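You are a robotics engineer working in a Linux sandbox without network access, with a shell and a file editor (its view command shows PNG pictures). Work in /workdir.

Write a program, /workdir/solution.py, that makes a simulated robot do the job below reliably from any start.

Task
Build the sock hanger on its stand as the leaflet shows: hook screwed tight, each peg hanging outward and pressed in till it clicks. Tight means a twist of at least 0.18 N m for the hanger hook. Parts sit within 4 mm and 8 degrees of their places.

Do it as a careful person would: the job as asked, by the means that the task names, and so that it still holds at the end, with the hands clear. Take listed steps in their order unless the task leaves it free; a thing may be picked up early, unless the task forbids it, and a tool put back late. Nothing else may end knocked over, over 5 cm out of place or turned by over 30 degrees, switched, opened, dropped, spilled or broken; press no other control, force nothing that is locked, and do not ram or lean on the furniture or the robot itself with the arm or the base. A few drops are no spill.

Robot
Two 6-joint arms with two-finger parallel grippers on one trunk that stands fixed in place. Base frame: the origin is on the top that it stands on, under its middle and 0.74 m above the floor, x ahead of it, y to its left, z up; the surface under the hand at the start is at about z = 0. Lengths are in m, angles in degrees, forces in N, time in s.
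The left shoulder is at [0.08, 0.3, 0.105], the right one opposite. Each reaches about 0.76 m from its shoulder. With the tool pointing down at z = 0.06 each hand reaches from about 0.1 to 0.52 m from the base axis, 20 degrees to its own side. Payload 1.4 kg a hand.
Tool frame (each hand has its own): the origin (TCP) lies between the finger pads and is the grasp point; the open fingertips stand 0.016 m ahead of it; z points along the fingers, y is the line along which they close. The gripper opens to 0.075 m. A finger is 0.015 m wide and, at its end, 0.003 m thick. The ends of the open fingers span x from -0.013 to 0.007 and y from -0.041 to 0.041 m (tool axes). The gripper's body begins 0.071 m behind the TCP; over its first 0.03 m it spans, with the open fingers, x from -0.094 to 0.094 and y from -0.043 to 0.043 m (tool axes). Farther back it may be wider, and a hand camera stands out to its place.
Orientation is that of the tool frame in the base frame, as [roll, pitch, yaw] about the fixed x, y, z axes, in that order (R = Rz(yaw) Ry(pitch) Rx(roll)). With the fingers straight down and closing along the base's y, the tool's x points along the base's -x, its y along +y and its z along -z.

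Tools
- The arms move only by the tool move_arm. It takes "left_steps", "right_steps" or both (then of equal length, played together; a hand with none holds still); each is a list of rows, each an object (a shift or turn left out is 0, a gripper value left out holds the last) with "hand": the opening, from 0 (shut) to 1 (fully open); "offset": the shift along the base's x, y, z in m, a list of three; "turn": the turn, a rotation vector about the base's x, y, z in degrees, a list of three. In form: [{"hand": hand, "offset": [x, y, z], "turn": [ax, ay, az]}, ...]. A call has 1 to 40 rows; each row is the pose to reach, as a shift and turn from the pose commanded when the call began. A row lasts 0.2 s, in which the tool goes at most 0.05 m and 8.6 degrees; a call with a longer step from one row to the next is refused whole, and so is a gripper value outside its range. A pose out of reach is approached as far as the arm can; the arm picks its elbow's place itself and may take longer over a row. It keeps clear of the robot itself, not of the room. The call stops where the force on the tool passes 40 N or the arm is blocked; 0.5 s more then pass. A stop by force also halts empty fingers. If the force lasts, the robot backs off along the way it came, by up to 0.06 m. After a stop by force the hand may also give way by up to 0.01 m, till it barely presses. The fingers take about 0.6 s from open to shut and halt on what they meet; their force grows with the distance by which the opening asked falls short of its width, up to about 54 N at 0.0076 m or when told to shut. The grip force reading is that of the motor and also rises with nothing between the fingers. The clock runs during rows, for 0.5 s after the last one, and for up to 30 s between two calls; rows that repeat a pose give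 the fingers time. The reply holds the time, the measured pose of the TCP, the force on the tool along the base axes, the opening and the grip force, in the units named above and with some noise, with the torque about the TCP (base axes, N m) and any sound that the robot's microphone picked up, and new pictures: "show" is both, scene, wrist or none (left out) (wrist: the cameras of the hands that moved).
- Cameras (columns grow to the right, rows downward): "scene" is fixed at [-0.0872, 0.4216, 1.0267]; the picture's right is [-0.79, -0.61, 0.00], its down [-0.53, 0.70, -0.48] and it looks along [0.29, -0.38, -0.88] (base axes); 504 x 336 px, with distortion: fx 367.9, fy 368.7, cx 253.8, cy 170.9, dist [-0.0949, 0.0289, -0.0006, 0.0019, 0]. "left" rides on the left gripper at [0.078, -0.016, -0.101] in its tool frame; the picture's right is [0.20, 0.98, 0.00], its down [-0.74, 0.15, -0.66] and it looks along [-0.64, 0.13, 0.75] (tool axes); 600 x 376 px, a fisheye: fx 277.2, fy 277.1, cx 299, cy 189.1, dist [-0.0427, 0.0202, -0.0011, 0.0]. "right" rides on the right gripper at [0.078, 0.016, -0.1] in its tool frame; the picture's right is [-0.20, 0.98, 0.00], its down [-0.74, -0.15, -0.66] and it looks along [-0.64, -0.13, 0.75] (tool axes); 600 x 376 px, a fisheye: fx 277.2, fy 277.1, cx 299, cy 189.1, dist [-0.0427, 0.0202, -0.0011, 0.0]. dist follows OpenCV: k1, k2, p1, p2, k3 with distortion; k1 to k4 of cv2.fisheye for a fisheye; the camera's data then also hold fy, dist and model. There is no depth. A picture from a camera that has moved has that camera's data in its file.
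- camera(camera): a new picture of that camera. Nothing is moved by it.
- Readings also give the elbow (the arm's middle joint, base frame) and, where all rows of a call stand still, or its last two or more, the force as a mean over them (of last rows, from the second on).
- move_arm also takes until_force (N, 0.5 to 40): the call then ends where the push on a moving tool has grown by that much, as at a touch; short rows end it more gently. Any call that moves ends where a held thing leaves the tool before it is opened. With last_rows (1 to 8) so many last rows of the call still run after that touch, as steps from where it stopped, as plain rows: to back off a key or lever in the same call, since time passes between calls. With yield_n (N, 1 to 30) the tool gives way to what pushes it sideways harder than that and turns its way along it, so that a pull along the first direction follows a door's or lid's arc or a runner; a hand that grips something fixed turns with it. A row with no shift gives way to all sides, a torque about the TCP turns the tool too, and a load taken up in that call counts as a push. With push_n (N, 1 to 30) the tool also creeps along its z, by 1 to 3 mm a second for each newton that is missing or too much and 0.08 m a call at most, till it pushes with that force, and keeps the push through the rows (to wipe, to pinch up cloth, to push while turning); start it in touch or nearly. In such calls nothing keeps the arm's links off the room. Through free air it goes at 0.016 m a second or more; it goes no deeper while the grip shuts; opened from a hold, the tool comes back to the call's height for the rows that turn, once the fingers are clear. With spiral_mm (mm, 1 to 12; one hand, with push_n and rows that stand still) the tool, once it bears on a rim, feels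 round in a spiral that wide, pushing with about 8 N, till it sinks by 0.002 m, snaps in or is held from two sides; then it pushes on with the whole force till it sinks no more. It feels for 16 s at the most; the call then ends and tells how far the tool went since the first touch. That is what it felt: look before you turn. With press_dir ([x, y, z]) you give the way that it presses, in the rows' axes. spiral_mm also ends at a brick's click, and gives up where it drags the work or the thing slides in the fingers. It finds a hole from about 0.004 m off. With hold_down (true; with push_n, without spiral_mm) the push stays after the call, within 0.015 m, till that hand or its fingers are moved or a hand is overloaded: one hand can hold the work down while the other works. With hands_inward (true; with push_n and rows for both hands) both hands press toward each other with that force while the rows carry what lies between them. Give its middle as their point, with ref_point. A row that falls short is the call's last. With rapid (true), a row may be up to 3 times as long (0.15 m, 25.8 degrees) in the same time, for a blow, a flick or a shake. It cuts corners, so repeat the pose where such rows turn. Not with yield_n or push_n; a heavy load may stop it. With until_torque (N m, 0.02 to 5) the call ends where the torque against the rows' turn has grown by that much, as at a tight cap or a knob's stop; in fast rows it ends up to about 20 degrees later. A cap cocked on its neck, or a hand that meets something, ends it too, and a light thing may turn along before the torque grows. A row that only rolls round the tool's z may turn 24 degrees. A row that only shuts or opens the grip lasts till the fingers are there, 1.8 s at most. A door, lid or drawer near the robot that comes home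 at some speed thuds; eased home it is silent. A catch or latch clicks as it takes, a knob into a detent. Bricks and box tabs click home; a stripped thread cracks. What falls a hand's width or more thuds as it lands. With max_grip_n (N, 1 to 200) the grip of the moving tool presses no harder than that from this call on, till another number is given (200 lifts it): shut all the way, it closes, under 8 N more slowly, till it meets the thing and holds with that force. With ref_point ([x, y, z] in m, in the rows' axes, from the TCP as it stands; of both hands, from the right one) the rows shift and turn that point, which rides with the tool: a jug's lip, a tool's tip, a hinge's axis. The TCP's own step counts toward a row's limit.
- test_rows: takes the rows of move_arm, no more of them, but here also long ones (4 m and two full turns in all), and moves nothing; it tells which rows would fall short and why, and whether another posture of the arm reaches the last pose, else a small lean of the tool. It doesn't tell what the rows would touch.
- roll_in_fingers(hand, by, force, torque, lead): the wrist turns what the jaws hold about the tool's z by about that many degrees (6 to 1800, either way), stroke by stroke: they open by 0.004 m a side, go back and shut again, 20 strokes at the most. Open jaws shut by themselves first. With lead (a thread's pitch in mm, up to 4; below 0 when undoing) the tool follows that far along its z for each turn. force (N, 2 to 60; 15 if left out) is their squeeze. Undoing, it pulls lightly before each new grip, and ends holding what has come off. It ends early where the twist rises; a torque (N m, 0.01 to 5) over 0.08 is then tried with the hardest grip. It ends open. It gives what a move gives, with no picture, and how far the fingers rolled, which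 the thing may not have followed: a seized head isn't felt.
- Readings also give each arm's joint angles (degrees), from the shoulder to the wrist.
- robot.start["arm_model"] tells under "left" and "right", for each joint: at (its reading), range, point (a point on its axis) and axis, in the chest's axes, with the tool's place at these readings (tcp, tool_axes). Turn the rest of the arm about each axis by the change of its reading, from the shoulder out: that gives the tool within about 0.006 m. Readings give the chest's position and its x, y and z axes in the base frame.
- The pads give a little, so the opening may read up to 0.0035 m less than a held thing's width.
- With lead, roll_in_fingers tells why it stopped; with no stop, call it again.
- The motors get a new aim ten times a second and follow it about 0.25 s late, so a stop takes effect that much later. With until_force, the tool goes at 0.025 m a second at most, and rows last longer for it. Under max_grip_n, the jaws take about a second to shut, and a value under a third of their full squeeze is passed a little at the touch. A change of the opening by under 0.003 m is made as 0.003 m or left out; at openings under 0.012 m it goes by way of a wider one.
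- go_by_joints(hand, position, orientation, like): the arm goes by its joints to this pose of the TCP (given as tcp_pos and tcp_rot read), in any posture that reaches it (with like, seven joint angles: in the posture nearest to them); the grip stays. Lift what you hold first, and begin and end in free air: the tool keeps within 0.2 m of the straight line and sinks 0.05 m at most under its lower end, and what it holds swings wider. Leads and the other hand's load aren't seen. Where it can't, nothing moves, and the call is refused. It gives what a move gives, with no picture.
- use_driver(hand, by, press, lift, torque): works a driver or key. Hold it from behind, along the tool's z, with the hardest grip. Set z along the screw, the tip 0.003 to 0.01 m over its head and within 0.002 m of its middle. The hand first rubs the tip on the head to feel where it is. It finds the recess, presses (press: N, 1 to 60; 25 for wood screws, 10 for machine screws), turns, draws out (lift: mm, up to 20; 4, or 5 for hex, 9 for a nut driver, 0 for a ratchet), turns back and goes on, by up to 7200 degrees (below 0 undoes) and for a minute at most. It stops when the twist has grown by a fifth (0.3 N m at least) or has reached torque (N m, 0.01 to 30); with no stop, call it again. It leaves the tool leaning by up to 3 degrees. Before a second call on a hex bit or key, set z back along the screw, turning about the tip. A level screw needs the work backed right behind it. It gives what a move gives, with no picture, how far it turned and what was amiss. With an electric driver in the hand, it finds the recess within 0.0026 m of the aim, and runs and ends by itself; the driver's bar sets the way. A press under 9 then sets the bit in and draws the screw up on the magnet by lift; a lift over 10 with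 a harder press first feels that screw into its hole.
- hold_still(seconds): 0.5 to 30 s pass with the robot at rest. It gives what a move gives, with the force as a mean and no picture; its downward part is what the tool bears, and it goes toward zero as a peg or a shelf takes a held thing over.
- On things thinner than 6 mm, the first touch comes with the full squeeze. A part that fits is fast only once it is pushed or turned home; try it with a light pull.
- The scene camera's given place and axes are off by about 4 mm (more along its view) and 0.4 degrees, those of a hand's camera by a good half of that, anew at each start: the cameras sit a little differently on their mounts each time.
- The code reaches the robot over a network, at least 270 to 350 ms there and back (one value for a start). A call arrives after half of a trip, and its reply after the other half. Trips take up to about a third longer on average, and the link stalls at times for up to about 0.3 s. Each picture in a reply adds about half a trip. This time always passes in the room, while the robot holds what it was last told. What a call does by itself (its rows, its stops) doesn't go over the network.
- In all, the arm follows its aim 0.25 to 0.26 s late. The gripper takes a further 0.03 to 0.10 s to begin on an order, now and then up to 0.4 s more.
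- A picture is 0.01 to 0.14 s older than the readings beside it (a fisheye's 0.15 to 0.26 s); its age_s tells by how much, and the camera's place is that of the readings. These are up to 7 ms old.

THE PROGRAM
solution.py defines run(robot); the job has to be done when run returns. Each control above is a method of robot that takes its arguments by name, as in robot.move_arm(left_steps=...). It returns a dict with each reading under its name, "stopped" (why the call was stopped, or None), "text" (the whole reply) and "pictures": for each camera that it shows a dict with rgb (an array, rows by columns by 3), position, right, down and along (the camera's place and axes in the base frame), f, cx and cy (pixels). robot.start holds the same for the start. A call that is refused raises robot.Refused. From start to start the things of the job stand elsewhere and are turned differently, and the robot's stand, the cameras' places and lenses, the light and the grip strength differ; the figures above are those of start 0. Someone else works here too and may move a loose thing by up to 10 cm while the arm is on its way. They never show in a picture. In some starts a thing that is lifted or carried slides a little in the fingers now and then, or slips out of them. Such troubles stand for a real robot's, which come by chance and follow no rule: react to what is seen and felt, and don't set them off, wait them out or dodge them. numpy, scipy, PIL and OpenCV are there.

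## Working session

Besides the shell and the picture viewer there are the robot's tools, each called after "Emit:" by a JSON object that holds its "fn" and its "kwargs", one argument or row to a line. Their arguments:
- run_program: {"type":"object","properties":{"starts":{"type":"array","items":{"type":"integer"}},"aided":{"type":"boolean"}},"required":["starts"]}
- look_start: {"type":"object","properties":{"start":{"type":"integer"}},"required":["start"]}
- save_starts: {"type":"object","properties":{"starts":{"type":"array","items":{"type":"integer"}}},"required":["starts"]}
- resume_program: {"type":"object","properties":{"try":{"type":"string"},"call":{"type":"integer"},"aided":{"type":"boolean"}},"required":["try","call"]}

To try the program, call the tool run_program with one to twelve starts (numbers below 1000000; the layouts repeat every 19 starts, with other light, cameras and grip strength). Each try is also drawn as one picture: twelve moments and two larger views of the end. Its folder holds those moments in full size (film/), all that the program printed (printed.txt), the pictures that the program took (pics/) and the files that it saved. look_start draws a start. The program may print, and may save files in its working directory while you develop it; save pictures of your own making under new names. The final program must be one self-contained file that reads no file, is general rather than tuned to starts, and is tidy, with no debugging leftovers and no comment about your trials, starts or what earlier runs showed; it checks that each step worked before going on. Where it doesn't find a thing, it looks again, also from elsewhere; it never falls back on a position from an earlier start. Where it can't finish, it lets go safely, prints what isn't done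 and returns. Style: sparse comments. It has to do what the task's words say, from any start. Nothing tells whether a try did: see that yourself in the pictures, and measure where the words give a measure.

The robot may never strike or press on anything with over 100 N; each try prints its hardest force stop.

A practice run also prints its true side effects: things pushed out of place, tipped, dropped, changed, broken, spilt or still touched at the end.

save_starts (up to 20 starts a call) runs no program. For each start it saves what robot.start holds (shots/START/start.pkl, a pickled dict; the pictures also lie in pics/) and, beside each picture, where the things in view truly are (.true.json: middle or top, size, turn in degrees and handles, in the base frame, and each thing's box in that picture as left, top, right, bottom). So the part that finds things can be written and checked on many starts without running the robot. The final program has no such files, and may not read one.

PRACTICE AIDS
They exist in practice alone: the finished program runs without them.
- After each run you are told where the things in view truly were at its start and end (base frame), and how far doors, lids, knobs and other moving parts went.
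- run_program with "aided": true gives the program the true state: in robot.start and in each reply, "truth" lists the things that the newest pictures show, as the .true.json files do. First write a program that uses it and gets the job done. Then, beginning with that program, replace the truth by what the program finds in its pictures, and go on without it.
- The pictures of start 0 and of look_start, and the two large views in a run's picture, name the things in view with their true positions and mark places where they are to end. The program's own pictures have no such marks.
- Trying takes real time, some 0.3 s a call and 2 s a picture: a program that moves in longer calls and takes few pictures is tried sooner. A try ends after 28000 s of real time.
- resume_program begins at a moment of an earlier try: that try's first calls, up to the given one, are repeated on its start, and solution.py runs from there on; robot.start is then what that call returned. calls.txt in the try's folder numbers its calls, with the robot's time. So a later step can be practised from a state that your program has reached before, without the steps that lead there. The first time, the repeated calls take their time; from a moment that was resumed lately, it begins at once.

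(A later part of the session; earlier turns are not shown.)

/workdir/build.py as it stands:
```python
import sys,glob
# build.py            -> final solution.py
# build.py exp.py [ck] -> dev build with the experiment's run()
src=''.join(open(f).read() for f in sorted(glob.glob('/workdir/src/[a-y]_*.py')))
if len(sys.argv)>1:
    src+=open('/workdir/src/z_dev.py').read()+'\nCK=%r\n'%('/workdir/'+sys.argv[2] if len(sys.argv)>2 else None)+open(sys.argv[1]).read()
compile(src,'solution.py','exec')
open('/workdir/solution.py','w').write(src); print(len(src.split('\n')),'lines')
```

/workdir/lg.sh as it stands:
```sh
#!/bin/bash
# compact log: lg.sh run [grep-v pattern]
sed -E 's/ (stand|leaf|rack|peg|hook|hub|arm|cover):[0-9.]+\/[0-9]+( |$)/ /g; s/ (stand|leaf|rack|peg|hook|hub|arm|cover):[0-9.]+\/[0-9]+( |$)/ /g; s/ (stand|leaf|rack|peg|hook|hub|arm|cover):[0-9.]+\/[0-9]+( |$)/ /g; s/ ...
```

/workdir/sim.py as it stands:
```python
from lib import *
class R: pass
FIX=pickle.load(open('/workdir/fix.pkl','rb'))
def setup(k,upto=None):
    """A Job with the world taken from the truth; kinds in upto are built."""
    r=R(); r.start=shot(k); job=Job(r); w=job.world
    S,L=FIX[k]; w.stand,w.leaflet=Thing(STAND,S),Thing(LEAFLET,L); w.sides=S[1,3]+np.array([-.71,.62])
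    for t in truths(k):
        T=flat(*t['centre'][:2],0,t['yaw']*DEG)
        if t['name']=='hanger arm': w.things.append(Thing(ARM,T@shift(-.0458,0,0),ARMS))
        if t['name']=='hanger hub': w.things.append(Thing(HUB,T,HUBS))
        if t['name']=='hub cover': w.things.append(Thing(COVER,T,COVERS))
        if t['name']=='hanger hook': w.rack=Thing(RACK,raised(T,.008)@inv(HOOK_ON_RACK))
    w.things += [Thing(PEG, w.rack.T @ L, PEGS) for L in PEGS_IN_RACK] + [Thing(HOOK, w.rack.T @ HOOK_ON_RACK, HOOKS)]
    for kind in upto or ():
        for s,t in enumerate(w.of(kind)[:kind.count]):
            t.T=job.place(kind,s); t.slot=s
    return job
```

```bash
cd /workdir; python3 build.py exp/e6.py; python3 undef.py; (timeout 560 python3 mock.py 9 1 5 0 2 3 4 6 8 11 > o1.txt 2>&1 &  timeout 560 python3 mock.py 18 7 10 14 13 12 15 16 17 > o2.txt 2>&1; wait); grep -hE "RESULT|Setback|RELAY|Error|OUT OF|ROOM|Traceback" o1.txt o2.txt
```

```text
2565 lines
undefined set()
unknown attrs set()
unused {'state', 'CK', 'truth'}
[2] ROOM before [488.   26.6   0. ] yaw 0.6 tilt 0.0
[5] ROOM after [520.   26.9   0. ] yaw 0.6 tilt 0.0
[98] PLAN arm [223.  191.    7.2] left [0, 0, -2]/0/20 slot 1 RELAY [237.1 274.7   0. ] yaw -60.0 tilt 0.0
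[123] PLAN arm [149.  318.    7.2] left [12, 0, 2]/180/-20 slot 5 RELAY [189.9 205.6   0. ] yaw 40.0 tilt 0.0
RESULT 9 [] 454 calls 837.4000000000001 s 64
[456] ROOM before [521.3 134.7   0. ] yaw -3.0 tilt 0.0
[459] ROOM after [537.4 133.9   0. ] yaw -3.0 tilt 0.0
RESULT 1 [] 430 calls 798.2 s 61
[886] ROOM before [522.8 100.9   0. ] yaw -7.3 tilt 0.0
[889] ROOM after [544.2  98.2   0. ] yaw -7.3 tilt 0.0
RESULT 5 [] 428 calls 785.6 s 54
[1314] ROOM before [564.5  -8.7   0. ] yaw 1.1 tilt 0.0
[1314] ROOM after [564.5  -8.7   0. ] yaw 1.1 tilt 0.0
RESULT 0 [] 424 calls 772.4000000000001 s 55
[1738] ROOM before [567.1 223.9   0. ] yaw -1.9 tilt 0.0
[1738] ROOM after [567.1 223.9   0. ] yaw -1.9 tilt 0.0
RESULT 2 [] 392 calls 705.8000000000001 s 43
[2130] ROOM before [549.6  79.7   0. ] yaw -3.1 tilt 0.0
[2130] ROOM after [549.6  79.7   0. ] yaw -3.1 tilt 0.0
RESULT 3 [] 424 calls 776.4000000000001 s 57
[2554] ROOM before [554.1 124.5   0. ] yaw 2.9 tilt 0.0
[2554] ROOM after [554.1 124.5   0. ] yaw 2.9 tilt 0.0
RESULT 4 [] 424 calls 777.8000000000001 s 52
[2978] ROOM before [553.5 108.7   0. ] yaw -5.5 tilt 0.0
[2978] ROOM after [553.5 108.7   0. ] yaw -5.5 tilt 0.0
RESULT 6 [] 438 calls 807.6 s 54
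[3416] ROOM before [532.8 120.8   0. ] yaw -3.8 tilt 0.0
[3416] ROOM after [532.8 120.8   0. ] yaw -3.8 tilt 0.0
RESULT 8 [] 424 calls 771.4000000000001 s 54
[3840] ROOM before [531.8 -23.1   0. ] yaw -6.5 tilt 0.0
[3840] ROOM after [531.8 -23.1   0. ] yaw -6.5 tilt 0.0
RESULT 11 [] 424 calls 777.4000000000001 s 49
[2] ROOM before [490.7  61.6   0. ] yaw 2.4 tilt 0.0
[5] ROOM after [520.4  62.9   0. ] yaw 2.4 tilt 0.0
[113] PLAN arm [163.  348.    7.2] left [12, 0, 2]/180/-20 slot 1 RELAY [237.1 160.3   0. ] yaw 60.0 tilt 0.0
RESULT 18 [] 445 calls 833.9000000000001 s 70
[447] ROOM before [520.3  40.8   0. ] yaw -2.1 tilt 0.0
[450] ROOM after [541.1  40.    0. ] yaw -2.1 tilt 0.0
RESULT 7 [] 442 calls 817.8000000000001 s 61
[889] ROOM before [520.9 -97.8   0. ] yaw 1.3 tilt 0.0
[892] ROOM after [536.6 -97.4   0. ] yaw 1.3 tilt 0.0
RESULT 10 [] 428 calls 788.4000000000001 s 57
[1317] ROOM before [521.8  85.1   0. ] yaw -11.6 tilt 0.0
[1320] ROOM after [536.4  82.1   0. ] yaw -11.6 tilt 0.0
RESULT 14 [] 428 calls 780.0 s 55
[1745] ROOM before [536.2 283.5   0. ] yaw -8.8 tilt 0.0
[1745] ROOM after [536.2 283.5   0. ] yaw -8.8 tilt 0.0
[1849] PLAN arm [573.  620.    7.2] left [0, 0, -2]/0/5 slot 1 RELAY [424.2 515.    0. ] yaw 0.0 tilt 0.0
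RESULT 13 [] 414 calls 742.0 s 47
[2159] ROOM before [536.6 366.3   0. ] yaw 11.6 tilt 0.0
[2159] ROOM after [536.6 366.3   0. ] yaw 11.6 tilt 0.0
[2263] PLAN arm [337.  438.    7.2] left [38, 0, 2]/180/0 slot 3 RELAY [294.9 509.4   0. ] yaw -40.0 tilt 0.0
RESULT 12 [] 405 calls 722.5 s 51
[2564] ROOM before [538.1 164.8   0. ] yaw -4.7 tilt 0.0
[2564] ROOM after [538.1 164.8   0. ] yaw -4.7 tilt 0.0
RESULT 15 [] 424 calls 778.4000000000001 s 50
[2988] ROOM before [538.1  41.4   0. ] yaw 3.1 tilt 0.0
[2988] ROOM after [538.1  41.4   0. ] yaw 3.1 tilt 0.0
[3093] PLAN arm [171.  284.    7.2] left [26, 0, 2]/180/-10 slot 5 RELAY [282.9 274.7   0. ] yaw -120.0 tilt 0.0
RESULT 16 [] 437 calls 790.9000000000001 s 59
[3425] ROOM before [553.7 113.1   0. ] yaw -5.2 tilt 0.0
[3425] ROOM after [553.7 113.1   0. ] yaw -5.2 tilt 0.0
RESULT 17 [] 437 calls 797.7 s 53
```

Emit:
{"fn": "run_program", "kwargs": {
  "starts": [66,56]
}}

```text
start 66: the program ran to its end; ended at 2114 s after 767 calls; force stops 0; side effects: none; picture: runs/026_start66/film.png
truly, at the start (base frame, m): hanger hub middle [0.258, -0.409, 0.031], turned -113.0 degrees; hub cover middle [0.418, -0.422, 0.009], turned -66.0 degrees; hanger arm middle [0.223, 0.191, 0.008], turned -52.0 degrees; hanger arm middle [0.324, 0.275, 0.008], turned -105.0 degrees; hanger arm middle [0.377, 0.263, 0.008], turned -93.0 degrees; hanger arm middle [0.422, 0.236, 0.008], turned -100.0 degrees; hanger arm middle [0.149, 0.318, 0.008], turned -90.0 degrees; hanger arm middle [0.221, 0.396, 0.008], turned -102.0 degrees; hanger arm middle [0.52, 0.439, 0.008], turned -103.0 degrees; hanger arm middle [0.397, 0.405, 0.008], turned -123.0 degrees; hanger hook middle [0.425, -0.279, 0.054],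 turned -92.0 degrees; sock peg middle [0.197, -0.227, 0.042], turned -92.0 degrees; sock peg middle [0.247, -0.228, 0.042], turned -92.0 degrees; sock peg middle [0.297, -0.23, 0.042], turned -92.0 degrees; sock peg middle [0.347, -0.231, 0.042], turned -92.0 degrees; sock peg middle [0.195, -0.299, 0.042], turned -92.0 degrees
truly, at the end (base frame, m): hanger hub middle [0.38, 0.07, 0.101], turned 0.0 degrees; hub cover middle [0.38, 0.07, 0.111], turned -22.0 degrees; hanger arm middle [0.434, 0.123, 0.097], turned 45.0 degrees; hanger arm middle [0.381, -0.005, 0.097], turned -89.0 degrees; hanger arm middle [0.455, 0.07, 0.097], turned 0.0 degrees; hanger arm middle [0.434, 0.018, 0.097], turned -44.0 degrees; hanger arm middle [0.328, 0.017, 0.097], turned -134.0 degrees; hanger arm middle [0.381, 0.145, 0.097], turned 90.0 degrees; hanger hook middle [0.38, 0.07, 0.166], turned -93.0 degrees; sock peg middle [0.288, -0.023, 0.087], turned -135.0 degrees; sock peg middle [0.475, 0.162, 0.087], turned 44.0 degrees; sock peg middle [0.512, 0.07, 0.087], turned -1.0 degrees; sock peg middle [0.381, 0.202, 0.087], turned 90.0 degrees; sock peg middle [0.382, -0.061, 0.087], turned -90.0 degrees; sock peg middle [0.474, -0.022, 0.087], turned -46.0 degrees; peg rack middle [0.311, -0.275, 0.014], turned -92.0 degrees
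 rot [-0.   0.   0.1] F [2.3 3.  0.9]
[750]    bear right miss [-0.1  0.2 -0.4] rot [ 0.   0.2 -0.1] F [2.1 1.8 3.7]
[751]    bear right miss [-0.7  0.9 -1.7] rot [-0.1  0.1  0.1] F [-1.7 -3.7  5.9]
[752] look left eye [-0.7  0.4 -0.  -0.   0.1  0.1] stand:0.82/122 leaf:0.57/80 rack:0.85/361 hook:0.79/66 peg:0.93/17 peg:0.61/212 peg:0.67/309 cover:0.76/75 hub:0.69/9 arm:0.62/147 arm:0.82/151 arm:0.83/157 peg:0.72/317 0.6s
[752]    HOME? peg 5 [-0.1  0.5  2.8  0.1 -0.5 -0.7] True
[756]    bear left miss [ 0.5 -0.8  1.7] rot [-0.  -0.2  0.2] F [ 1.5 -0.1  0.9]
[757]    bear left miss [-0.3 -0.5  0.2] rot [-0.1  0.2 -0.1] F [-4.3  1.5  1.9]
[758]    bear left miss [-0.1  0.5 -0.5] rot [-0.1  0.2 -0.3] F [ 1.9 -1.4  8.8]
[759]    bear left miss [-1.   0.5 -1.9] rot [ 0.   0.5 -0.3] F [-1.5  1.2  9.3]
[760]    bear left miss [-1.7  0.5 -2.8] rot [ 0.3  0.7 -0.5] F [ 3.7 -1.5 16.6]
[761]     move_arm stopped: None ['heard: snap']
[761]    bear left miss [-3.   0.8 -5.5] rot [ 0.9  1.2 -0.7] F [ 1.4  0.  19. ]
[763] look left eye [-0.6 -0.3 -0.1  0.  -0.   0.1] stand:0.82/126 leaf:0.70/84 rack:0.87/369 hook:0.84/59 peg:0.99/10 peg:0.71/318 peg:0.60/215 peg:0.70/309 cover:0.75/67 hub:1.00/1 arm:0.70/150 arm:0.83/152 arm:0.83/151 0.4s
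[763] PRESSED 5 True
[766] CHECKPOINT straightening the hanger real 4813s sim 2105.5
[766] SKEW 0.27 Mz 0.05
[767] CHECKPOINT end real 4819s sim 2113.4
[767] stand [387.3  64.8   0. ] yaw -0.3 tilt 0.0
[767]    hook 0 [387.5  64.5 120.4] yaw -92.9 tilt 0.2
[767]    peg 2 [303.1 -20.5 105.8] yaw -135.0 tilt 0.9
[767]    peg 6 [474.7 148.4 105.6] yaw 43.7 tilt 0.6
[767]    peg 0 [302.7 149.7 106. ] yaw 134.5 tilt 0.2
[767]    peg 5 [507.2  65.  106.5] yaw -1.1 tilt 0.5
[767]    peg 1 [267.4  62.6 105.9] yaw -178.0 tilt 0.1
[767]    peg 7 [388.8 184.4 106.2] yaw 89.2 tilt 0.3
[767]    peg 3 [388.3 -55.5 105.3] yaw -90.7 tilt 0.2
[767]    peg 4 [472.8 -20.1 105.4] yaw -46.3 tilt 0.3
[767]    cover 0 [387.7  64.2 101.9] yaw 47.6 tilt 0.2
[767]    arm 7 [388.4  94.   90. ] yaw 89.4 tilt 1.4
[767]    arm 0 [366.9  86.1  90. ] yaw 135.0 tilt 1.2
[767]    arm 1 [358.5  65.7  89.7] yaw -178.1 tilt 0.9
[767]    hub 0 [387.7  64.8  70. ] yaw 134.1 tilt 0.2
[767]    arm 3 [387.4  35.9  90.2] yaw -89.0 tilt 2.2
[767]    arm 4 [407.9  43.7  89.9] yaw -44.5 tilt 1.4
[767]    arm 5 [417.   64.   89.6] yaw -0.3 tilt 0.1
[767]    arm 6 [409.4  84.6  89.7] yaw 44.2 tilt 1.9
[767]    arm 2 [366.5  44.2  90.1] yaw -133.8 tilt 2.1
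The sock hanger is built.

start 56: the program ran to its end; ended at 1608 s after 589 calls; force stops 0; side effects: none; picture: runs/026_start56/film.png
truly, at the start (base frame, m): hanger hub middle [0.244, -0.437, 0.031], turned -116.0 degrees; hub cover middle [0.432, -0.478, 0.009], turned -54.0 degrees; hanger arm middle [0.161, 0.2, 0.008], turned -89.0 degrees; hanger arm middle [0.264, 0.116, 0.008], turned -85.0 degrees; hanger arm middle [0.327, 0.224, 0.008], turned -103.0 degrees; hanger arm middle [0.435, 0.227, 0.008], turned -84.0 degrees; hanger arm middle [0.163, 0.348, 0.008], turned -65.0 degrees; hanger arm middle [0.298, 0.371, 0.008], turned -126.0 degrees; hanger arm middle [0.385, 0.358, 0.008], turned -115.0 degrees; hanger arm middle [0.552, 0.365, 0.008], turned -117.0 degrees; hanger hook middle [0.414, -0.302, 0.054], turned -101.0 degrees; sock peg middle [0.197, -0.214, 0.042], turned -101.0 degrees; sock peg middle [0.246, -0.223, 0.042], turned -101.0 degrees; sock peg middle [0.295, -0.233, 0.042], turned -101.0 degrees; sock peg middle [0.344, -0.242, 0.042], turned -101.0 degrees; sock peg middle [0.183, -0.285, 0.042], turned -101.0 degrees
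truly, at the end (base frame, m): hanger hub middle [0.381, 0.02, 0.101], turned 0.0 degrees; hub cover middle [0.381, 0.02, 0.111], turned 6.0 degrees; hanger arm middle [0.328, -0.033, 0.097], turned -133.0 degrees; hanger arm middle [0.382, -0.055, 0.097], turned -88.0 degrees; hanger arm middle [0.434, -0.032, 0.097], turned -43.0 degrees; hanger arm middle [0.456, 0.02, 0.097], turned 0.0 degrees; hanger arm middle [0.433, 0.074, 0.097], turned 47.0 degrees; hanger arm middle [0.38, 0.096, 0.097], turned 91.0 degrees; hanger arm middle [0.327, 0.073, 0.097], turned 136.0 degrees; hanger arm middle [0.306, 0.021, 0.097], turned 179.0 degrees; hanger hook middle [0.381, 0.02, 0.166], turned -74.0 degrees; sock peg middle [0.471, 0.115, 0.088], turned 45.0 degrees; sock peg middle [0.286, 0.112, 0.088], turned 136.0 degrees; sock peg middle [0.512, 0.02, 0.088], turned -2.0 degrees; sock peg middle [0.379, 0.153, 0.088], turned 89.0 degrees; sock peg middle [0.289, -0.074, 0.088], turned -136.0 degrees
lag [-0.1  0.8  0.1]
[585] look right eye [ 0.1 -0.2 -0.  -0.  -0.  -0. ] stand:0.70/388 leaf:0.32/66 rack:0.83/507 hook:0.66/124 peg:0.17/97 peg:0.61/91 peg:0.50/298 hub:0.58/99 cover:0.75/214 arm:0.75/154 arm:0.47/131 arm:0.90/137 arm:0.89/34 arm:0.74/74 arm:0.66/10 arm:0.75/152 arm:0.86/35 *peg:0.61/305[ 0.2 -0.1 -0.2 0.3 0.6 -0.1] 0.7s
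[585]    part off [-0.6 -0.8  3.3 -0.1  0.5 -0.1] tip 3.3 F [-0.8 -0.1  0.9] M [-0.02 -0.06 -0.01] lag [ 0.5  0.7 -0.8]
[588] look right eye [-0.4  0.   0.  -0.1 -0.   0.1] stand:0.71/433 leaf:0.43/88 rack:0.83/517 hook:0.70/149 peg:0.56/6 peg:0.47/117 peg:0.52/80 peg:0.53/308 hub:0.56/103 cover:0.71/216 arm:0.72/152 arm:0.49/93 arm:0.91/137 arm:0.91/35 arm:0.64/68 arm:0.86/29 arm:0.75/150 arm:0.89/70 peg:0.67/343[ 0.1 -0.3 0.3 0.4 -0.5 -1.1] 0.5s
[588]    released peg [305.6 -58.9 107.2] yaw -135.1 tilt 0.3
[588]    HOME? peg 2 [-0.2 -0.3  3.6  0.3 -0.  -2. ] True
Setback: no way to get the next peg to its place.
Setback: no way to get the next peg to its place.
Setback: no way to get the next peg to its place.
Setback: no way to get the next peg to its place.
Setback: no way to get the next peg to its place.
Setback: no way to get the next peg to its place.
Setback: no way to get the next peg to its place.
Setback: no way to get the next peg to its place.
Setback: no way to get the next peg to its place.
[589] CHECKPOINT end real 3308s sim 1608.3
[589] stand [388.   27.1   0. ] yaw 0.1 tilt 0.0
[589]    hook 0 [388.3  27.4 120.6] yaw -75.3 tilt 0.4
[589]    peg 6 [469.6 114.5 107.5] yaw 43.0 tilt 0.2
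[589]    peg 0 [301.1 111.4 106.8] yaw 136.4 tilt 0.8
[589]    peg 5 [507.8  27.  107.5] yaw 0.4 tilt 0.8
[589]    peg 7 [386.3 149.1 106.9] yaw 89.9 tilt 0.6
[589]    peg 2 [305.6 -58.9 107.2] yaw -135.1 tilt 0.3
[589]    peg 3 [392.  -92.5 106.4] yaw -89.9 tilt 0.6
[589]    peg 4 [475.4 -54.8 106.8] yaw -47.0 tilt 0.7
[589]    hub 0 [388.6  27.6  69.9] yaw 135.4 tilt 0.6
[589]    cover 0 [388.4  26.8 102.1] yaw 75.1 tilt 0.8
[589]    arm 4 [408.8   6.9  90.2] yaw -43.0 tilt 2.2
[589]    arm 5 [417.3  26.5  90.4] yaw 0.2 tilt 0.3
[589]    arm 2 [368.    6.6  89.8] yaw -133.1 tilt 2.4
[589]    arm 0 [367.   49.8  90. ] yaw 136.0 tilt 2.6
[589]    arm 1 [358.7  27.8  90.2] yaw 179.2 tilt 1.3
[589]    arm 7 [388.6  59.1  90.2] yaw 90.9 tilt 1.5
[589]    arm 3 [388.3  -2.   90.1] yaw -87.4 tilt 2.5
[589]    arm 6 [409.6  47.9  90.3] yaw 47.5 tilt 1.7
Not done: placing 1 peg(s), pressing 8 peg(s) in, straightening the hanger.
```

```bash
cd /workdir; for r in 026_start66 026_start56; do echo == $r; ./lg.sh $r | grep -E "Setback|PLAN|ROOM|CHECKPOINT|PRESS|TIGHTEN|SET DOWN|LOSE|ADD|SLID|heard|stopped: [^N]" | cut -c1-150; done
```

```text
== 026_start66
[0] CHECKPOINT finding the parts real 0s sim 0.0
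[1] ADD cover [ 271.5 -430.8 0.2] yaw -2.9 tilt 0.0 sure 0.69 
[1] ADD cover [ 424.4 -428.3 -0. ] yaw 1.2 tilt 0.1 sure 0.86 
[1] ADD arm [237.3 435.4 0. ] yaw -101.9 tilt 0.1 sure 0.73 
[1] ADD arm [429.3 438.1 0. ] yaw -123.1 tilt 0.0 sure 0.76 
[1] ADD arm [537.5 476.7 -0.1] yaw -103.1 tilt 0.1 sure 0.79 
[1] ADD arm [387. 302.1 0. ] yaw -93.9 tilt 0.1 sure 0.56 
[1] ADD arm [342.8 313.6 0.1] yaw -105.9 tilt 0.0 sure 0.48 
[1] ADD arm [155.7 358.9 0.2] yaw -86.6 tilt 0.2 sure 0.38 
[1] ADD arm [441. 281.8 -0.1] yaw -105.8 tilt 0.2 sure 0.32 
[4] ADD hub [ 264.5 -415.7 -0. ] yaw 21.0 tilt 0.2 sure 0.73 
[4] ADD arm [155.7 365.8 0.3] yaw -89.3 tilt 0.2 sure 0.40 
[4] ADD arm [183.3 245.6 0.2] yaw -51.6 tilt 0.2 sure 0.28 
[7] ADD arm [342.7 314.1 -0.1] yaw -105.2 tilt 0.2 sure 0.59 
[7] ADD arm [156.1 360.5 -0.1] yaw -89.3 tilt 0.2 sure 0.33 
[7] ADD arm [201.9 222. -0.2] yaw -51.0 tilt 0.3 sure 0.38 
[10] ADD arm [343. 314.6 0. ] yaw -105.5 tilt 0.2 sure 0.73 
[10] ADD arm [386.6 303.4 -0.2] yaw -92.6 tilt 0.0 sure 0.70 
[10] ADD arm [437.5 275.3 -0.2] yaw -100.4 tilt 0.0 sure 0.69 
[10] ADD arm [156.4 359. -0.3] yaw -90.7 tilt 0.1 sure 0.43 
[10] ADD arm [201.9 221.1 0.2] yaw -48.6 tilt 0.1 sure 0.36 
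[13] ADD arm [438.5 276.1 -0.1] yaw -100.4 tilt 0.0 sure 0.89 
[14] ADD arm [387.7 304.1 -0. ] yaw -93.3 tilt 0.0 sure 0.86 
[17] ADD arm [202.7 223.2 0.1] yaw -52.4 tilt 0.2 sure 0.81 
[17] ADD arm [157.3 360.7 -0.1] yaw -90.2 tilt 0.1 sure 0.78 
[19] ROOM before [499. 16.7 -0. ] yaw 0.5 tilt 0.0
[29] ROOM after [521.9 17.4 0.1] yaw 1.6 tilt 0.1
[29] CHECKPOINT placing hub(s) real 133s sim 105.7
[29] PLAN hub [ 264.5 -415.6 31. ] right [0, 0, 34]/315/25 slot 0 
[55] CHECKPOINT placing arm(s) real 244s sim 174.0
[55] PLAN arm [430.2 231.1 7.1] left [38, 0, 2]/0/20 slot 4 
[69] PLAN arm [385.1 258.4 7.2] left [38, 0, 2]/0/20 slot 5 
[83] PLAN arm [330.8 270.5 7.3] left [38, 0, 2]/0/20 slot 3 
[98] PLAN arm [404.3 399.7 7.3] left [38, 0, 2]/180/20 slot 0 
[113] PLAN arm [527.2 432.1 7.1] left [38, 0, 2]/180/20 slot 1 
[128] PLAN arm [227.9 390.6 7.3] left [38, 0, 2]/180/20 slot 7 
[146] PLAN arm [230.7 186.9 7.5] left [0, 0, -2]/0/20 slot 2 RELAY [233. 280.1 0. ] yaw -100.0 tilt 0.0
[155] SET DOWN arm [233. 280.1 0. ] yaw -100.0 tilt 0.0
[161] PLAN arm [221.2 235.7 7.2] left [38, 0, 2]/0/20 slot 6 
[175] PLAN arm [157.1 314.9 7.2] left [0, 0, -2]/180/-10 slot 2 RELAY [233. 315.1 0. ] yaw -100.0 tilt 0.0
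[184] SET DOWN arm [233. 315.1 0. ] yaw -100.0 tilt 0.0
[190] PLAN arm [226.6 270.8 7.2] right [38, 0, 2]/180/40 slot 2 
[207] CHECKPOINT placing cover(s) real 851s sim 536.0
[207] PLAN cover [ 424.4 -428.3 9.1] right [0, 0, 6]/0/25 slot 0 
[224] CHECKPOINT placing hook(s) real 929s sim 576.1
[224] PLAN hook [ 430.7 -284.7 52.6] right [0, 8, 55]/90/35 slot 0 
[239] CHECKPOINT tightening the hook real 996s sim 609.0
[302] move_arm stopped: stopped in row 10 (right hand): the torque grew by the amount asked; the commanded pose is now the measured one ['stopped in r
[308] TIGHTEN False
[312] move_arm stopped: stopped in row 3 (right hand): the torque grew by the amount asked; the commanded pose is now the measured one ['stopped in ro
[316] TIGHTEN True
[320] CHECKPOINT placing peg(s) real 1538s sim 854.1
[320] PLAN peg [ 202.5 -231.2 42.1] right [3, 0, 2]/180/25 slot 2 
[333] PLAN peg [ 299.7 -307. 42. ] right [0, 0, 0]/90/25 slot 3 
[346] PLAN peg [ 349.5 -308.9 41.9] right [0, 0, 0]/90/25 slot 4 
[363] PLAN peg [ 252.2 -233.3 42.1] right [3, 0, 2]/180/25 slot 1 
[378] PLAN peg [ 352.1 -236.8 41.8] right [0, 0, 0]/90/55 slot 5 
[393] PLAN peg [254.7 61.9 87.7] left [17, 0, 2]/180/25 slot 0 
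Setback: the peg does not go in.
[440] SET DOWN peg [243.6 116.2 6.4] yaw 40.0 tilt 68.0
[446] PLAN peg [262. 130.9 10.6] left [3, 0, 2]/180/35 slot 0 
[460] PLAN peg [ 301.4 -234.7 41.9] right [3, 0, 2]/180/25 slot 1 
[479] PLAN peg [293.8 156.2 88.2] left [0, 0, 0]/270/25 slot 6 
[512] PLAN peg [255.7 66.4 88.5] left [17, 0, 2]/180/25 slot 0 
[526] PLAN peg [ 248.6 -305.3 42.2] right [3, 0, 2]/180/25 slot 1 
[541] PLAN peg [390.4 197.1 88.1] left [0, 0, 0]/270/25 slot 6 
[562] PLAN peg [255.5 66.5 88.4] left [17, 0, 2]/180/25 slot 7 
Setback: the peg does not go in.
[617] SET DOWN peg [208.6 46.2 6.4] yaw 40.0 tilt 68.0
[623] PLAN peg [226.6 60.9 10.6] left [3, 0, 2]/180/35 slot 7 
[637] PLAN peg [ 198.5 -303.6 42.4] right [3, 0, 2]/180/25 slot 1 
[654] CHECKPOINT pressing peg(s) in real 3911s sim 1858.8
[654] PRESS left {0: '[0, 0, 0]/240/10', 1: '[0, 0, 0]/150/40', 6: '[0, 0, 0]/300/20', 7: '[0, 0, 0]/240/10'} hold [ 0.3 -37.7 120.7] 89 50
[667] move_arm stopped: None ['heard: snap']
[669] PRESSED 6 True
[679] move_arm stopped: None ['heard: snap']
[681] PRESSED 7 True
[689] move_arm stopped: None ['heard: snap']
[691] PRESSED 0 True
[699] move_arm stopped: None ['heard: snap']
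[701] PRESSED 1 True
[704] PRESS right {2: '[0, 0, 0]/180/20', 3: '[0, 0, 0]/120/20', 4: '[0, 0, 0]/90/30'} hold [ 0.4 40.5 119.4] -90 60
[718] move_arm stopped: None ['heard: snap']
[720] PRESSED 2 True
[729] move_arm stopped: None ['heard: snap']
[731] PRESSED 3 True
[740] move_arm stopped: None ['heard: snap']
[742] PRESSED 4 True
[745] PRESS left {5: '[0, 0, 0]/300/30'} hold [-34.3 -19.1 119.6] 29 60
[761] move_arm stopped: None ['heard: snap']
[763] PRESSED 5 True
[766] CHECKPOINT straightening the hanger real 4813s sim 2105.5
[767] CHECKPOINT end real 4819s sim 2113.4
== 026_start56
[0] CHECKPOINT finding the parts real 0s sim 0.0
[1] ADD hub [ 250.7 -432. 0.1] yaw 17.9 tilt 0.2 sure 0.84 
[1] ADD cover [ 440.2 -471.8 -0.2] yaw 4.4 tilt 0.1 sure 0.93 
[1] ADD arm [346. 273.7 0. ] yaw -104.5 tilt 0.0 sure 0.80 
[1] ADD arm [437.9 280.8 0.1] yaw -83.6 tilt 0.2 sure 0.78 
[1] ADD arm [168.4 253.2 0. ] yaw -90.7 tilt 0.0 sure 0.73 
[1] ADD arm [267.7 167.6 0.1] yaw -84.6 tilt 0.0 sure 0.69 
[4] ADD arm [267.2 168.7 0.2] yaw -84.3 tilt 0.1 sure 0.69 
[4] ADD arm [412.6 409.1 -0.1] yaw -114.6 tilt 0.2 sure 0.80 
[4] ADD arm [582.2 411.4 -0.2] yaw -119.0 tilt 0.0 sure 0.79 
[4] ADD arm [331.6 415.8 0.1] yaw -125.6 tilt 0.1 sure 0.79 
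[7] ADD arm [188.4 320.1 -0. ] yaw 116.8 tilt 0.2 sure 0.70 
[7] ADD arm [267.8 168.6 -0.2] yaw -85.0 tilt 0.1 sure 0.69 
[10] ADD arm [268. 168.6 -0.2] yaw -85.2 tilt 0.1 sure 0.71 
[10] ADD arm [185.7 307.9 0.6] yaw 98.0 tilt 0.4 sure 0.27 
[10] ADD arm [134.2 425.9 0.1] yaw -60.3 tilt 0.1 sure 0.31 
[17] ADD arm [149.9 398.6 0.1] yaw -65.8 tilt 0.2 sure 0.82 
[19] ROOM before [505.1 71.1 -0. ] yaw 0.9 tilt 0.0
[26] ROOM after [524.3 66.8 0. ] yaw 3.7 tilt 0.0
[26] CHECKPOINT placing hub(s) real 120s sim 95.5
[26] PLAN hub [ 250.7 -431.9 31.1] right [0, 0, 34]/300/25 slot 0 
[56] CHECKPOINT placing arm(s) real 233s sim 165.3
[56] PLAN arm [271.8 123. 7.2] left [38, 0, 2]/0/30 slot 3 
[74] PLAN arm [334.5 229.4 7.3] left [38, 0, 2]/0/20 slot 4 
[91] PLAN arm [443. 235.3 7.2] left [38, 0, 2]/0/20 slot 5 
[106] PLAN arm [393.5 367.4 7.2] left [38, 0, 2]/180/20 slot 0 
[120] PLAN arm [304.9 378.5 7.4] left [38, 0, 2]/180/20 slot 7 
[138] PLAN arm [560. 371.4 7. ] left [52, 0, 2]/180/20 slot 1 
Setback: the arm lies otherwise than it seemed.
[139] PLAN arm [560.9 371.7 7. ] left [64, 0, 2]/180/10 slot 1 
[158] PLAN arm [167.8 207.4 7.3] right [38, 0, 2]/180/30 slot 2 
[173] PLAN arm [168.7 356.8 7.4] left [12, 0, 2]/180/-20 slot 6 RELAY [217. 224.9 0. ] yaw 80.0 tilt 0.0
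[180] SET DOWN arm [217. 224.9 0. ] yaw 80.0 tilt 0.0
[187] PLAN arm [224.9 268.5 7.2] right [38, 0, 2]/0/30 slot 6 
[208] CHECKPOINT placing cover(s) real 870s sim 532.0
[208] PLAN cover [ 440.2 -471.8 9. ] right [0, 0, 6]/330/25 slot 0 
[225] CHECKPOINT placing hook(s) real 949s sim 571.2
[225] PLAN hook [ 422.9 -294.6 52.8] right [0, 8, 55]/90/40 slot 0 
[240] CHECKPOINT tightening the hook real 1018s sim 605.1
[301] move_arm stopped: stopped in row 7 (right hand): the torque grew by the amount asked; the commanded pose is now the measured one ['stopped in ro
[309] TIGHTEN True
[313] CHECKPOINT placing peg(s) real 1482s sim 818.2
[313] PLAN peg [ 254.5 -217.2 41.9] right [3, 0, 2]/180/25 slot 2 
[327] PLAN peg [ 339.5 -306.4 41.9] right [0, 0, 0]/90/25 slot 4 
[345] PLAN peg [ 290.2 -297.1 42. ] right [0, 0, 0]/90/25 slot 3 
[364] PLAN peg [ 205.3 -207.9 42.2] right [3, 0, 2]/180/25 slot 1 
[383] PLAN peg [ 303.3 -226.3 42.1] right [0, 0, 0]/90/65 slot 5 
[396] PLAN peg [255.4 23.8 87.7] left [17, 0, 2]/180/25 slot 0 
[419] PLAN peg [ 351.7 -235.6 41.8] right [3, 0, 2]/180/25 slot 1 
[436] PLAN peg [293.8 118.8 87.6] left [0, 0, 0]/270/25 slot 6 
[454] PLAN peg [296.2 -69.2 88.7] left [0, 0, 0]/90/15 slot 0 
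[481] PLAN peg [ 238.7 -288.4 42. ] right [3, 0, 2]/180/25 slot 2 
[498] PLAN peg [255.5 22.6 88.1] left [17, 0, 2]/180/25 slot 7 
[513] PLAN peg [297.5 -69.4 88. ] right [17, 0, 2]/180/25 slot 1 
[522] SLID [-7.2 -0.2 2.6 -0.1 7.9 -0. ] 0.49
Setback: the peg does not go in.
[567] SET DOWN peg [269.2 -52.7 52. ] yaw 140.0 tilt 0.0
[573] PLAN peg [266.8 -47.4 33.7] right [0, 0, 0]/270/25 slot 1 
Setback: the peg is not where it was.
[574] LOSE peg [275.9 -55.1 52. ] yaw 139.7 tilt 0.0
[575] ADD peg [293.2 -69. 6.3] yaw 143.7 tilt 68.0 sure 0.79 
[575] PLAN peg [ 189.5 -278.9 42.1] right [0, 0, 0]/90/5 slot 2 
Setback: no way to get the next peg to its place.
Setback: no way to get the next peg to its place.
Setback: no way to get the next peg to its place.
Setback: no way to get the next peg to its place.
Setback: no way to get the next peg to its place.
Setback: no way to get the next peg to its place.
Setback: no way to get the next peg to its place.
Setback: no way to get the next peg to its place.
Setback: no way to get the next peg to its place.
[589] CHECKPOINT end real 3308s sim 1608.3
```

View /workdir/runs/026_start66/film.png

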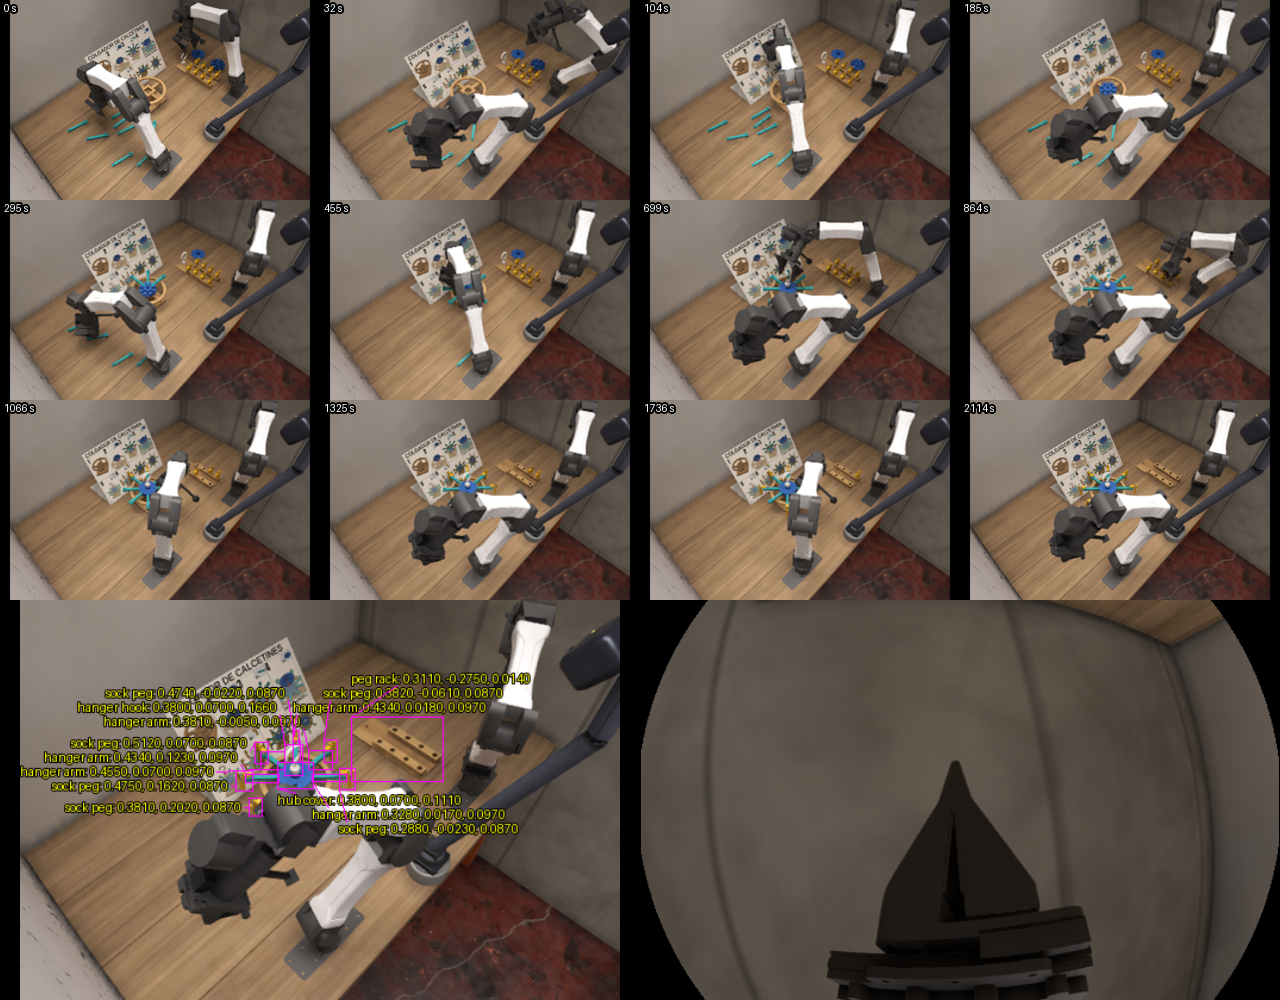

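```bash
cd /workdir; ./lg.sh 026_start66 | awk -F'[][]' '$2>=393 && $2<=425' | cut -c1-160; echo; ./lg.sh 026_start56 | awk -F'[][]' '$2>=513 && $2<=540' | cut -c1-160
```

```text
[393] look right eye [-0. -0.4 0.1 0.1 0.1 -0.1] arm:0.68/77 peg:0.61/294[-0.1 -0.6 -0.2 1.3 -0.1 0.1] 0.5s
[393] released peg [506.9 67.6 106.9] yaw -1.6 tilt 1.3
[393] HOME? peg 5 [-0.4 -1.1 2.7 1.3 -0.1 -2.9] True
[393] PLAN peg [254.7 61.9 87.7] left [17, 0, 2]/180/25 slot 0 
[395] look left eye [ 0.5 0.9 0.1 -0.1 0. -0.1] arm:0.94/54 arm:0.77/105 0.5s
[397] look left eye [ 0.6 -0.1 0.1 0. 0.1 0. ] cover:0.75/77 arm:0.73/122 0.4s
[399] took peg [-0.3 0. 0.5 -0. 0.5 0. ] open 11.2
[401] look left eye [ 0.3 -0.5 0.2 -0. -0. -0.1] arm:0.83/145 *peg:0.54/201[ 0.2 -0.1 0.1 0. -0.1 0.1] 1.0s
[401] part off [ 0.1 0.4 23.3 0. -0.1 -0.5] tip 23.3 F [0.4 0.3 1.2] M [ 0.02 0.05 -0.01] lag [ 0.3 -0.7 0.5]
[402] look left eye [-0.1 0. -0.2 -0. -0.1 -0. ] arm:0.84/139 *peg:0.57/201[ 0.2 -0.1 0. -0. -0.3 0. ] 0.7s
[402] part off [ 0.5 0.6 16.7 0.1 0.1 -0.2] tip 16.7 F [ 0.9 -1.7 0.8] M [-0.02 0. -0.03] lag [ 1.1 -0.9 1.2]
[404] look left eye [-0. -0.2 -0.2 0. -0. 0. ] arm:0.83/141 *peg:0.56/201[ 0.2 -0.2 0. 0. -0.2 0.1] 0.6s
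[404] part off [-3.1 0.1 14.7 0.1 1. 0.2] tip 14.7 F [ 0.1 -0.8 4.5] M [-0.02 0.04 0.04] lag [-4. 0.3 -3.8]
[404] wiggle
[405] look left eye [-0.1 0.1 -0.1 -0. -0.1 -0.1] arm:0.85/140 *peg:0.54/201[ 0.2 -0.1 0.1 -0. -0.2 0.1] 0.5s
[405] part off [-3.1 -0.2 14.7 -0.4 1.3 0.5] tip 14.7 F [-0.9 0.7 1.6] M [-0.02 0. 0.02] lag [-4.5 0.3 -3.7]
[405] wiggle
[406] look left eye [-0.1 -0. 0. 0. -0. 0.1] arm:0.85/140 *peg:0.55/201[ 0.1 -0.1 0.1 -0.1 -0.2 0. ] 0.5s
[406] part off [-2.9 -1.5 14.8 -0.5 1.6 -0.1] tip 14.8 F [-0.2 -0.3 3.2] M [0.04 0. 0.03] lag [-5.8 1.6 -3.2]
[408] look left eye [ 0.3 0.4 0.1 -0.1 0.1 -0.1] arm:0.80/137 *peg:0.55/201[ 0.2 -0.2 0. -0. -0.2 0. ] 0.7s
[408] part off [ 0.3 -0.9 18.5 0.1 -0. 0.2] tip 18.5 F [0.3 0.4 0.5] M [0.03 0. 0.01] lag [0. 0.3 0.4]
[410] look left eye [-0.1 0.1 -0.2 -0. -0. -0. ] arm:0.84/141 *peg:0.55/201[ 0.2 -0.1 0.1 -0. -0.2 0.1] 0.5s
[410] part off [-2.5 -0.2 14.7 -0.3 1.3 -0.1] tip 14.7 F [-0.1 -0.5 4.3] M [0. 0.05 0. ] lag [-4.4 0.5 -4.9]
[410] wiggle
[411] look left eye [-0.1 -0.4 -0. 0.1 -0. 0.1] arm:0.85/142 *peg:0.55/201[ 0.2 -0.1 0.1 0. -0.2 0. ] 0.5s
[411] part off [-2.8 0.1 14.9 -0.5 1.7 -0.1] tip 14.9 F [-2.3 0.2 2.9] M [-0.03 -0.05 0.01] lag [-4.6 1.3 -4.8]
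[411] wiggle
[412] look left eye [-0.1 -0.2 -0. 0.1 -0. 0.1] arm:0.87/137 *peg:0.55/201[ 0.2 -0.1 0.1 -0. -0.3 0. ] 0.4s
[412] part off [-2.7 -0.2 14.9 -0.7 1.9 0.1] tip 15.0 F [-1.9 1. 4.2] M [-0.06 -0.04 0.01] lag [-6.4 1.2 -4.2]
[414] look left eye [ 0.3 -0.3 0.1 0.1 0. 0. ] arm:0.83/136 *peg:0.54/201[ 0.2 -0.1 0. -0. -0.3 -0. ] 0.5s
[414] part off [ 0.4 0.5 18.4 0.1 -0.1 0. ] tip 18.4 F [-0.8 -0.3 0.6] M [ 0.03 -0.01 0.04] lag [-0.4 -0.2 0.5]
[416] look left eye [-0. 0.3 0.1 -0.1 -0. -0.1] arm:0.84/133 *peg:0.56/201[ 0.1 -0.1 0.1 -0. -0.1 0. ] 0.5s
[416] part off [-1.9 -0.6 15.1 -0.3 1.2 0. ] tip 15.1 F [-0.2 -0.8 3.6] M [ 0. -0.01 -0.01] lag [-4.4 0.4 -5.9]
[416] wiggle
[417] look left eye [-0. 0.2 -0. -0. -0. -0.1] arm:0.85/134 *peg:0.56/201[ 0.1 -0.2 0.1 -0. -0.3 0. ] 0.5s
[417] part off [-2.4 -0.6 15.1 -0.3 1.9 0.1] tip 15.1 F [-1. 1. 4.8] M [-0.1 -0.04 0. ] lag [-4.7 0.7 -5.2]
[417] wiggle
[418] look left eye [ 0. 0.2 -0. -0.1 0. -0.1] arm:0.85/134 *peg:0.56/201[ 0.2 -0.2 0.1 -0. -0.2 0. ] 0.5s
[418] part off [-2.4 -0.8 15.2 -0.5 1.9 -0.1] tip 15.2 F [-2.1 1.6 1.8] M [-0.06 -0.07 -0.01] lag [-6.5 1.1 -4.6]
[420] look left eye [ 1.2 0.1 -0.3 -0. 0.2 0.1] cover:0.67/87 *peg:0.58/201[ 0.1 -0. 0.1 0.1 -0.3 -0.1] 0.6s
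[420] part off [ 1.7 2. 22.9 -0.1 -0.5 -0.1] tip 22.9 F [ 0.4 -1.5 0.8] M [ 0.01 0. -0.02] lag [ 0.9 -1.4 0.9]
[421] look left eye [-0.4 0.3 -0.1 0. -0. -0.1] cover:0.70/82 *peg:0.55/200[ 0.2 -0.1 -0. 0.1 -0.4 0. ] 0.5s
[421] part off [ 0.4 0.5 16.8 -0.3 -0. 0.1] tip 16.8 F [ 1.2 -0.5 0.4] M [-0.01 0.03 -0.01] lag [ 1.2 -0.8 0.9]
[422] look left eye [-0.1 -0.1 -0.2 0.1 -0.1 0. ] cover:0.59/83 *peg:0.60/200[ 0.1 -0.2 0.1 0. -0.3 0. ] 0.5s
[422] part off [ 0.3 0.3 15. 0.8 0.5 0. ] tip 15.0 F [-0.2 -0.6 5.2] M [0.04 0.04 0.02] lag [-2. 0.3 -5.9]
[422] wiggle
[423] look left eye [ 0. -0. -0. 0. -0. 0.] cover:0.68/84 *peg:0.63/201[ 0.1 -0.1 0.1 0. -0.3 -0. ] 0.9s
[423] part off [-1.1 1. 15.1 1.3 1. 0.3] tip 15.1 F [-0.9 -0.7 4.9] M [ 0.04 0.01 -0.04] lag [-3.2 -0.9 -5.4]
[423] wiggle
[424] look left eye [-0.1 0.1 0.1 -0. -0. -0. ] cover:0.68/84 *peg:0.61/202[ 0.2 0. 0. 0.1 -0.4 -0.1] 0.8s
[424] part off [-2.3 2. 15.2 1.5 1.3 0.3] tip 15.2 F [-0.5 -0.3 3.8] M [ 0.02 -0.03 0.01] lag [-4.9 -2.4 -4.7]

[513] look left eye [ 0.2 0.1 -0.2 0. 0. -0.1] cover:0.74/128 peg:0.72/323[-0.1 0. -0.4 0.2 0.5 0.1] 0.7s
[513] released peg [384.5 146.4 106.5] yaw 91.4 tilt 0.5
[513] HOME? peg 7 [-0.5 -0.2 2.2 0.2 0.5 -0.7] True
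[513] PLAN peg [297.5 -69.4 88. ] right [17, 0, 2]/180/25 slot 1 
[515] look right eye [ 0.1 0.3 -0.2 -0. -0.1 0.1] hub:0.46/91 arm:0.68/121 0.7s
[517] look right eye [-0.1 0.6 -0.2 -0.2 0. -0.3] peg:0.44/260 arm:0.46/68 0.5s
[519] took peg [ 0.8 0. 0.6 -0. -0.4 0. ] open 11.2
[521] look right eye [ 0.4 0.2 -0.2 0. 0. -0.1] peg:0.57/313 arm:0.61/140 *peg:0.41/193[-0.1 -0. -0.2 -0. -0.2 0. ] 0.7s
[521] part off [ 2.1 0.3 25.3 0. -0.2 -0.2] tip 25.3 F [-0.4 -2.4 0. ] M [0. 0.02 0. ] lag [ 1.1 -1.4 -0.9]
[522] SLID [-7.2 -0.2 2.6 -0.1 7.9 -0. ] 0.49
[522] look right eye [ 0.4 0.2 -0.1 -0. 0. -0.1] peg:0.59/305 arm:0.60/134 *peg:0.48/215[ 0.1 0.2 0.2 0.1 0.2 -0. ] 0.6s
[522] part off [ 6.8 -0.5 17.8 0.2 8. 0.2] tip 17.9 F [-0.1 1. 0.6] M [-0.01 0.03 -0.02] lag [ 1.2 -0.3 1. ]
[526] look right eye [-0.4 -0.2 0.2 0. -0.1 0. ] peg:0.60/311 arm:0.58/94 *peg:0.48/211[-0.2 0.1 -0.1 0.1 0.2 0. ] 0.4s
[526] part off [-1.5 -0.2 10.8 0. -0.3 0.3] tip 10.8 F [0.9 1.5 3.2] M [-0.05 0. -0.01] lag [-0.5 0.1 -2.5]
[527] look right eye [-0.3 -0.3 -0.2 0. -0.1 0. ] peg:0.64/309 arm:0.58/99 *peg:0.46/212[-0.2 0.2 -0.1 0.2 0.2 0. ] 0.8s
[527] part off [-1.4 -0.4 10.7 -0.2 0. 0.2] tip 10.7 F [1.1 2.7 6.8] M [-0.05 -0.02 0.03] lag [-2.2 0.1 -7.6]
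[527] wiggle
[528] look right eye [ 0.3 0.3 0. -0.1 0. -0. ] peg:0.60/313 arm:0.62/99 *peg:0.43/212[-0.2 0.2 -0.1 0.1 0.3 0.1] 1.0s
[528] part off [-1.5 -0.3 10.7 -0.6 1.1 0.7] tip 10.7 F [-1. -1.8 2.4] M [-0.02 -0.03 0.03] lag [-2.8 0.3 -7.6]
[528] wiggle
[529] look right eye [ 0.3 0.1 0. -0. 0. 0. ] peg:0.61/311 arm:0.58/102 *peg:0.48/215[ 0. 0.1 0.1 0.1 -0.1 0. ] 0.6s
[529] part off [-1.5 -0.4 10.6 -1.2 1.6 0.8] tip 10.6 F [-1. -1.2 1.9] M [ 0.01 -0.09 0. ] lag [-4.3 1.2 -7. ]
[531] look right eye [ 0.3 0.3 -0. 0. -0. -0.1] peg:0.59/327 arm:0.58/105 *peg:0.46/214[ 0.2 0.2 0.4 0.2 -0.3 0. ] 0.6s
[531] part off [ 0.4 -0.9 17.5 0.2 0.2 0.4] tip 17.5 F [-0.5 1.1 0.7] M [-0.04 -0.01 -0.04] lag [-0. 0.6 0.6]
[534] look right eye [-0.4 -0.3 0. 0.1 -0. 0.1] peg:0.58/301 arm:0.60/106 *peg:0.46/215[0. 0.1 0.2 0.2 0. 0. ] 0.7s
[534] part off [-0.5 0.2 10.7 -0.1 -0.3 -0.4] tip 10.7 F [1.2 1.8 3.5] M [-0.04 0. 0.02] lag [-0.8 1.2 -1.4]
[535] look right eye [-0.2 -0.3 0. 0. -0. 0.1] peg:0.61/297 arm:0.58/110 *peg:0.48/214[ 0.2 0.2 0.3 0.2 -0.4 0. ] 0.6s
[535] part off [-0.3 -0.1 10.6 -0.7 0.8 -0.2] tip 10.6 F [1.2 2.3 5.2] M [-0.04 -0.03 -0.02] lag [-1.9 1. -7.4]
[535] wiggle
[536] look right eye [ 0.2 0.2 0. -0. 0. -0.1] peg:0.65/304 arm:0.58/105 *peg:0.46/215[ 0.1 0.2 0.2 0.2 -0.1 0. ] 0.6s
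[536] part off [-0.5 0.1 10.8 -0.7 0.7 0.5] tip 10.8 F [-0.5 -0.8 3.7] M [-0.04 -0.05 -0.01] lag [-2.8 0.2 -7. ]
[536] wiggle
[537] look right eye [ 0.1 0.1 0. -0. 0. 0. ] peg:0.66/300 arm:0.58/106 *peg:0.49/214[-0. 0.2 0.2 0.2 -0.2 0. ] 0.7s
[537] part off [-0.5 0.2 10.9 -1. 0.9 0.5] tip 10.9 F [-1.7 -2.6 1.9] M [-0.02 -0.14 0.02] lag [-2.7 1.2 -7.1]
[539] look right eye [-0.1 0.1 0.1 -0. -0. 0. ] peg:0.60/330 arm:0.63/116 *peg:0.49/214[ 0.1 0.2 0.1 0.2 -0.1 0. ] 0.5s
[539] part off [ 0.1 -0.8 20.5 -0.2 0. 0.1] tip 20.5 F [0.5 0.3 0. ] M [-0.02 0.01 0.02] lag [-0.6 0.5 -2.3]
```

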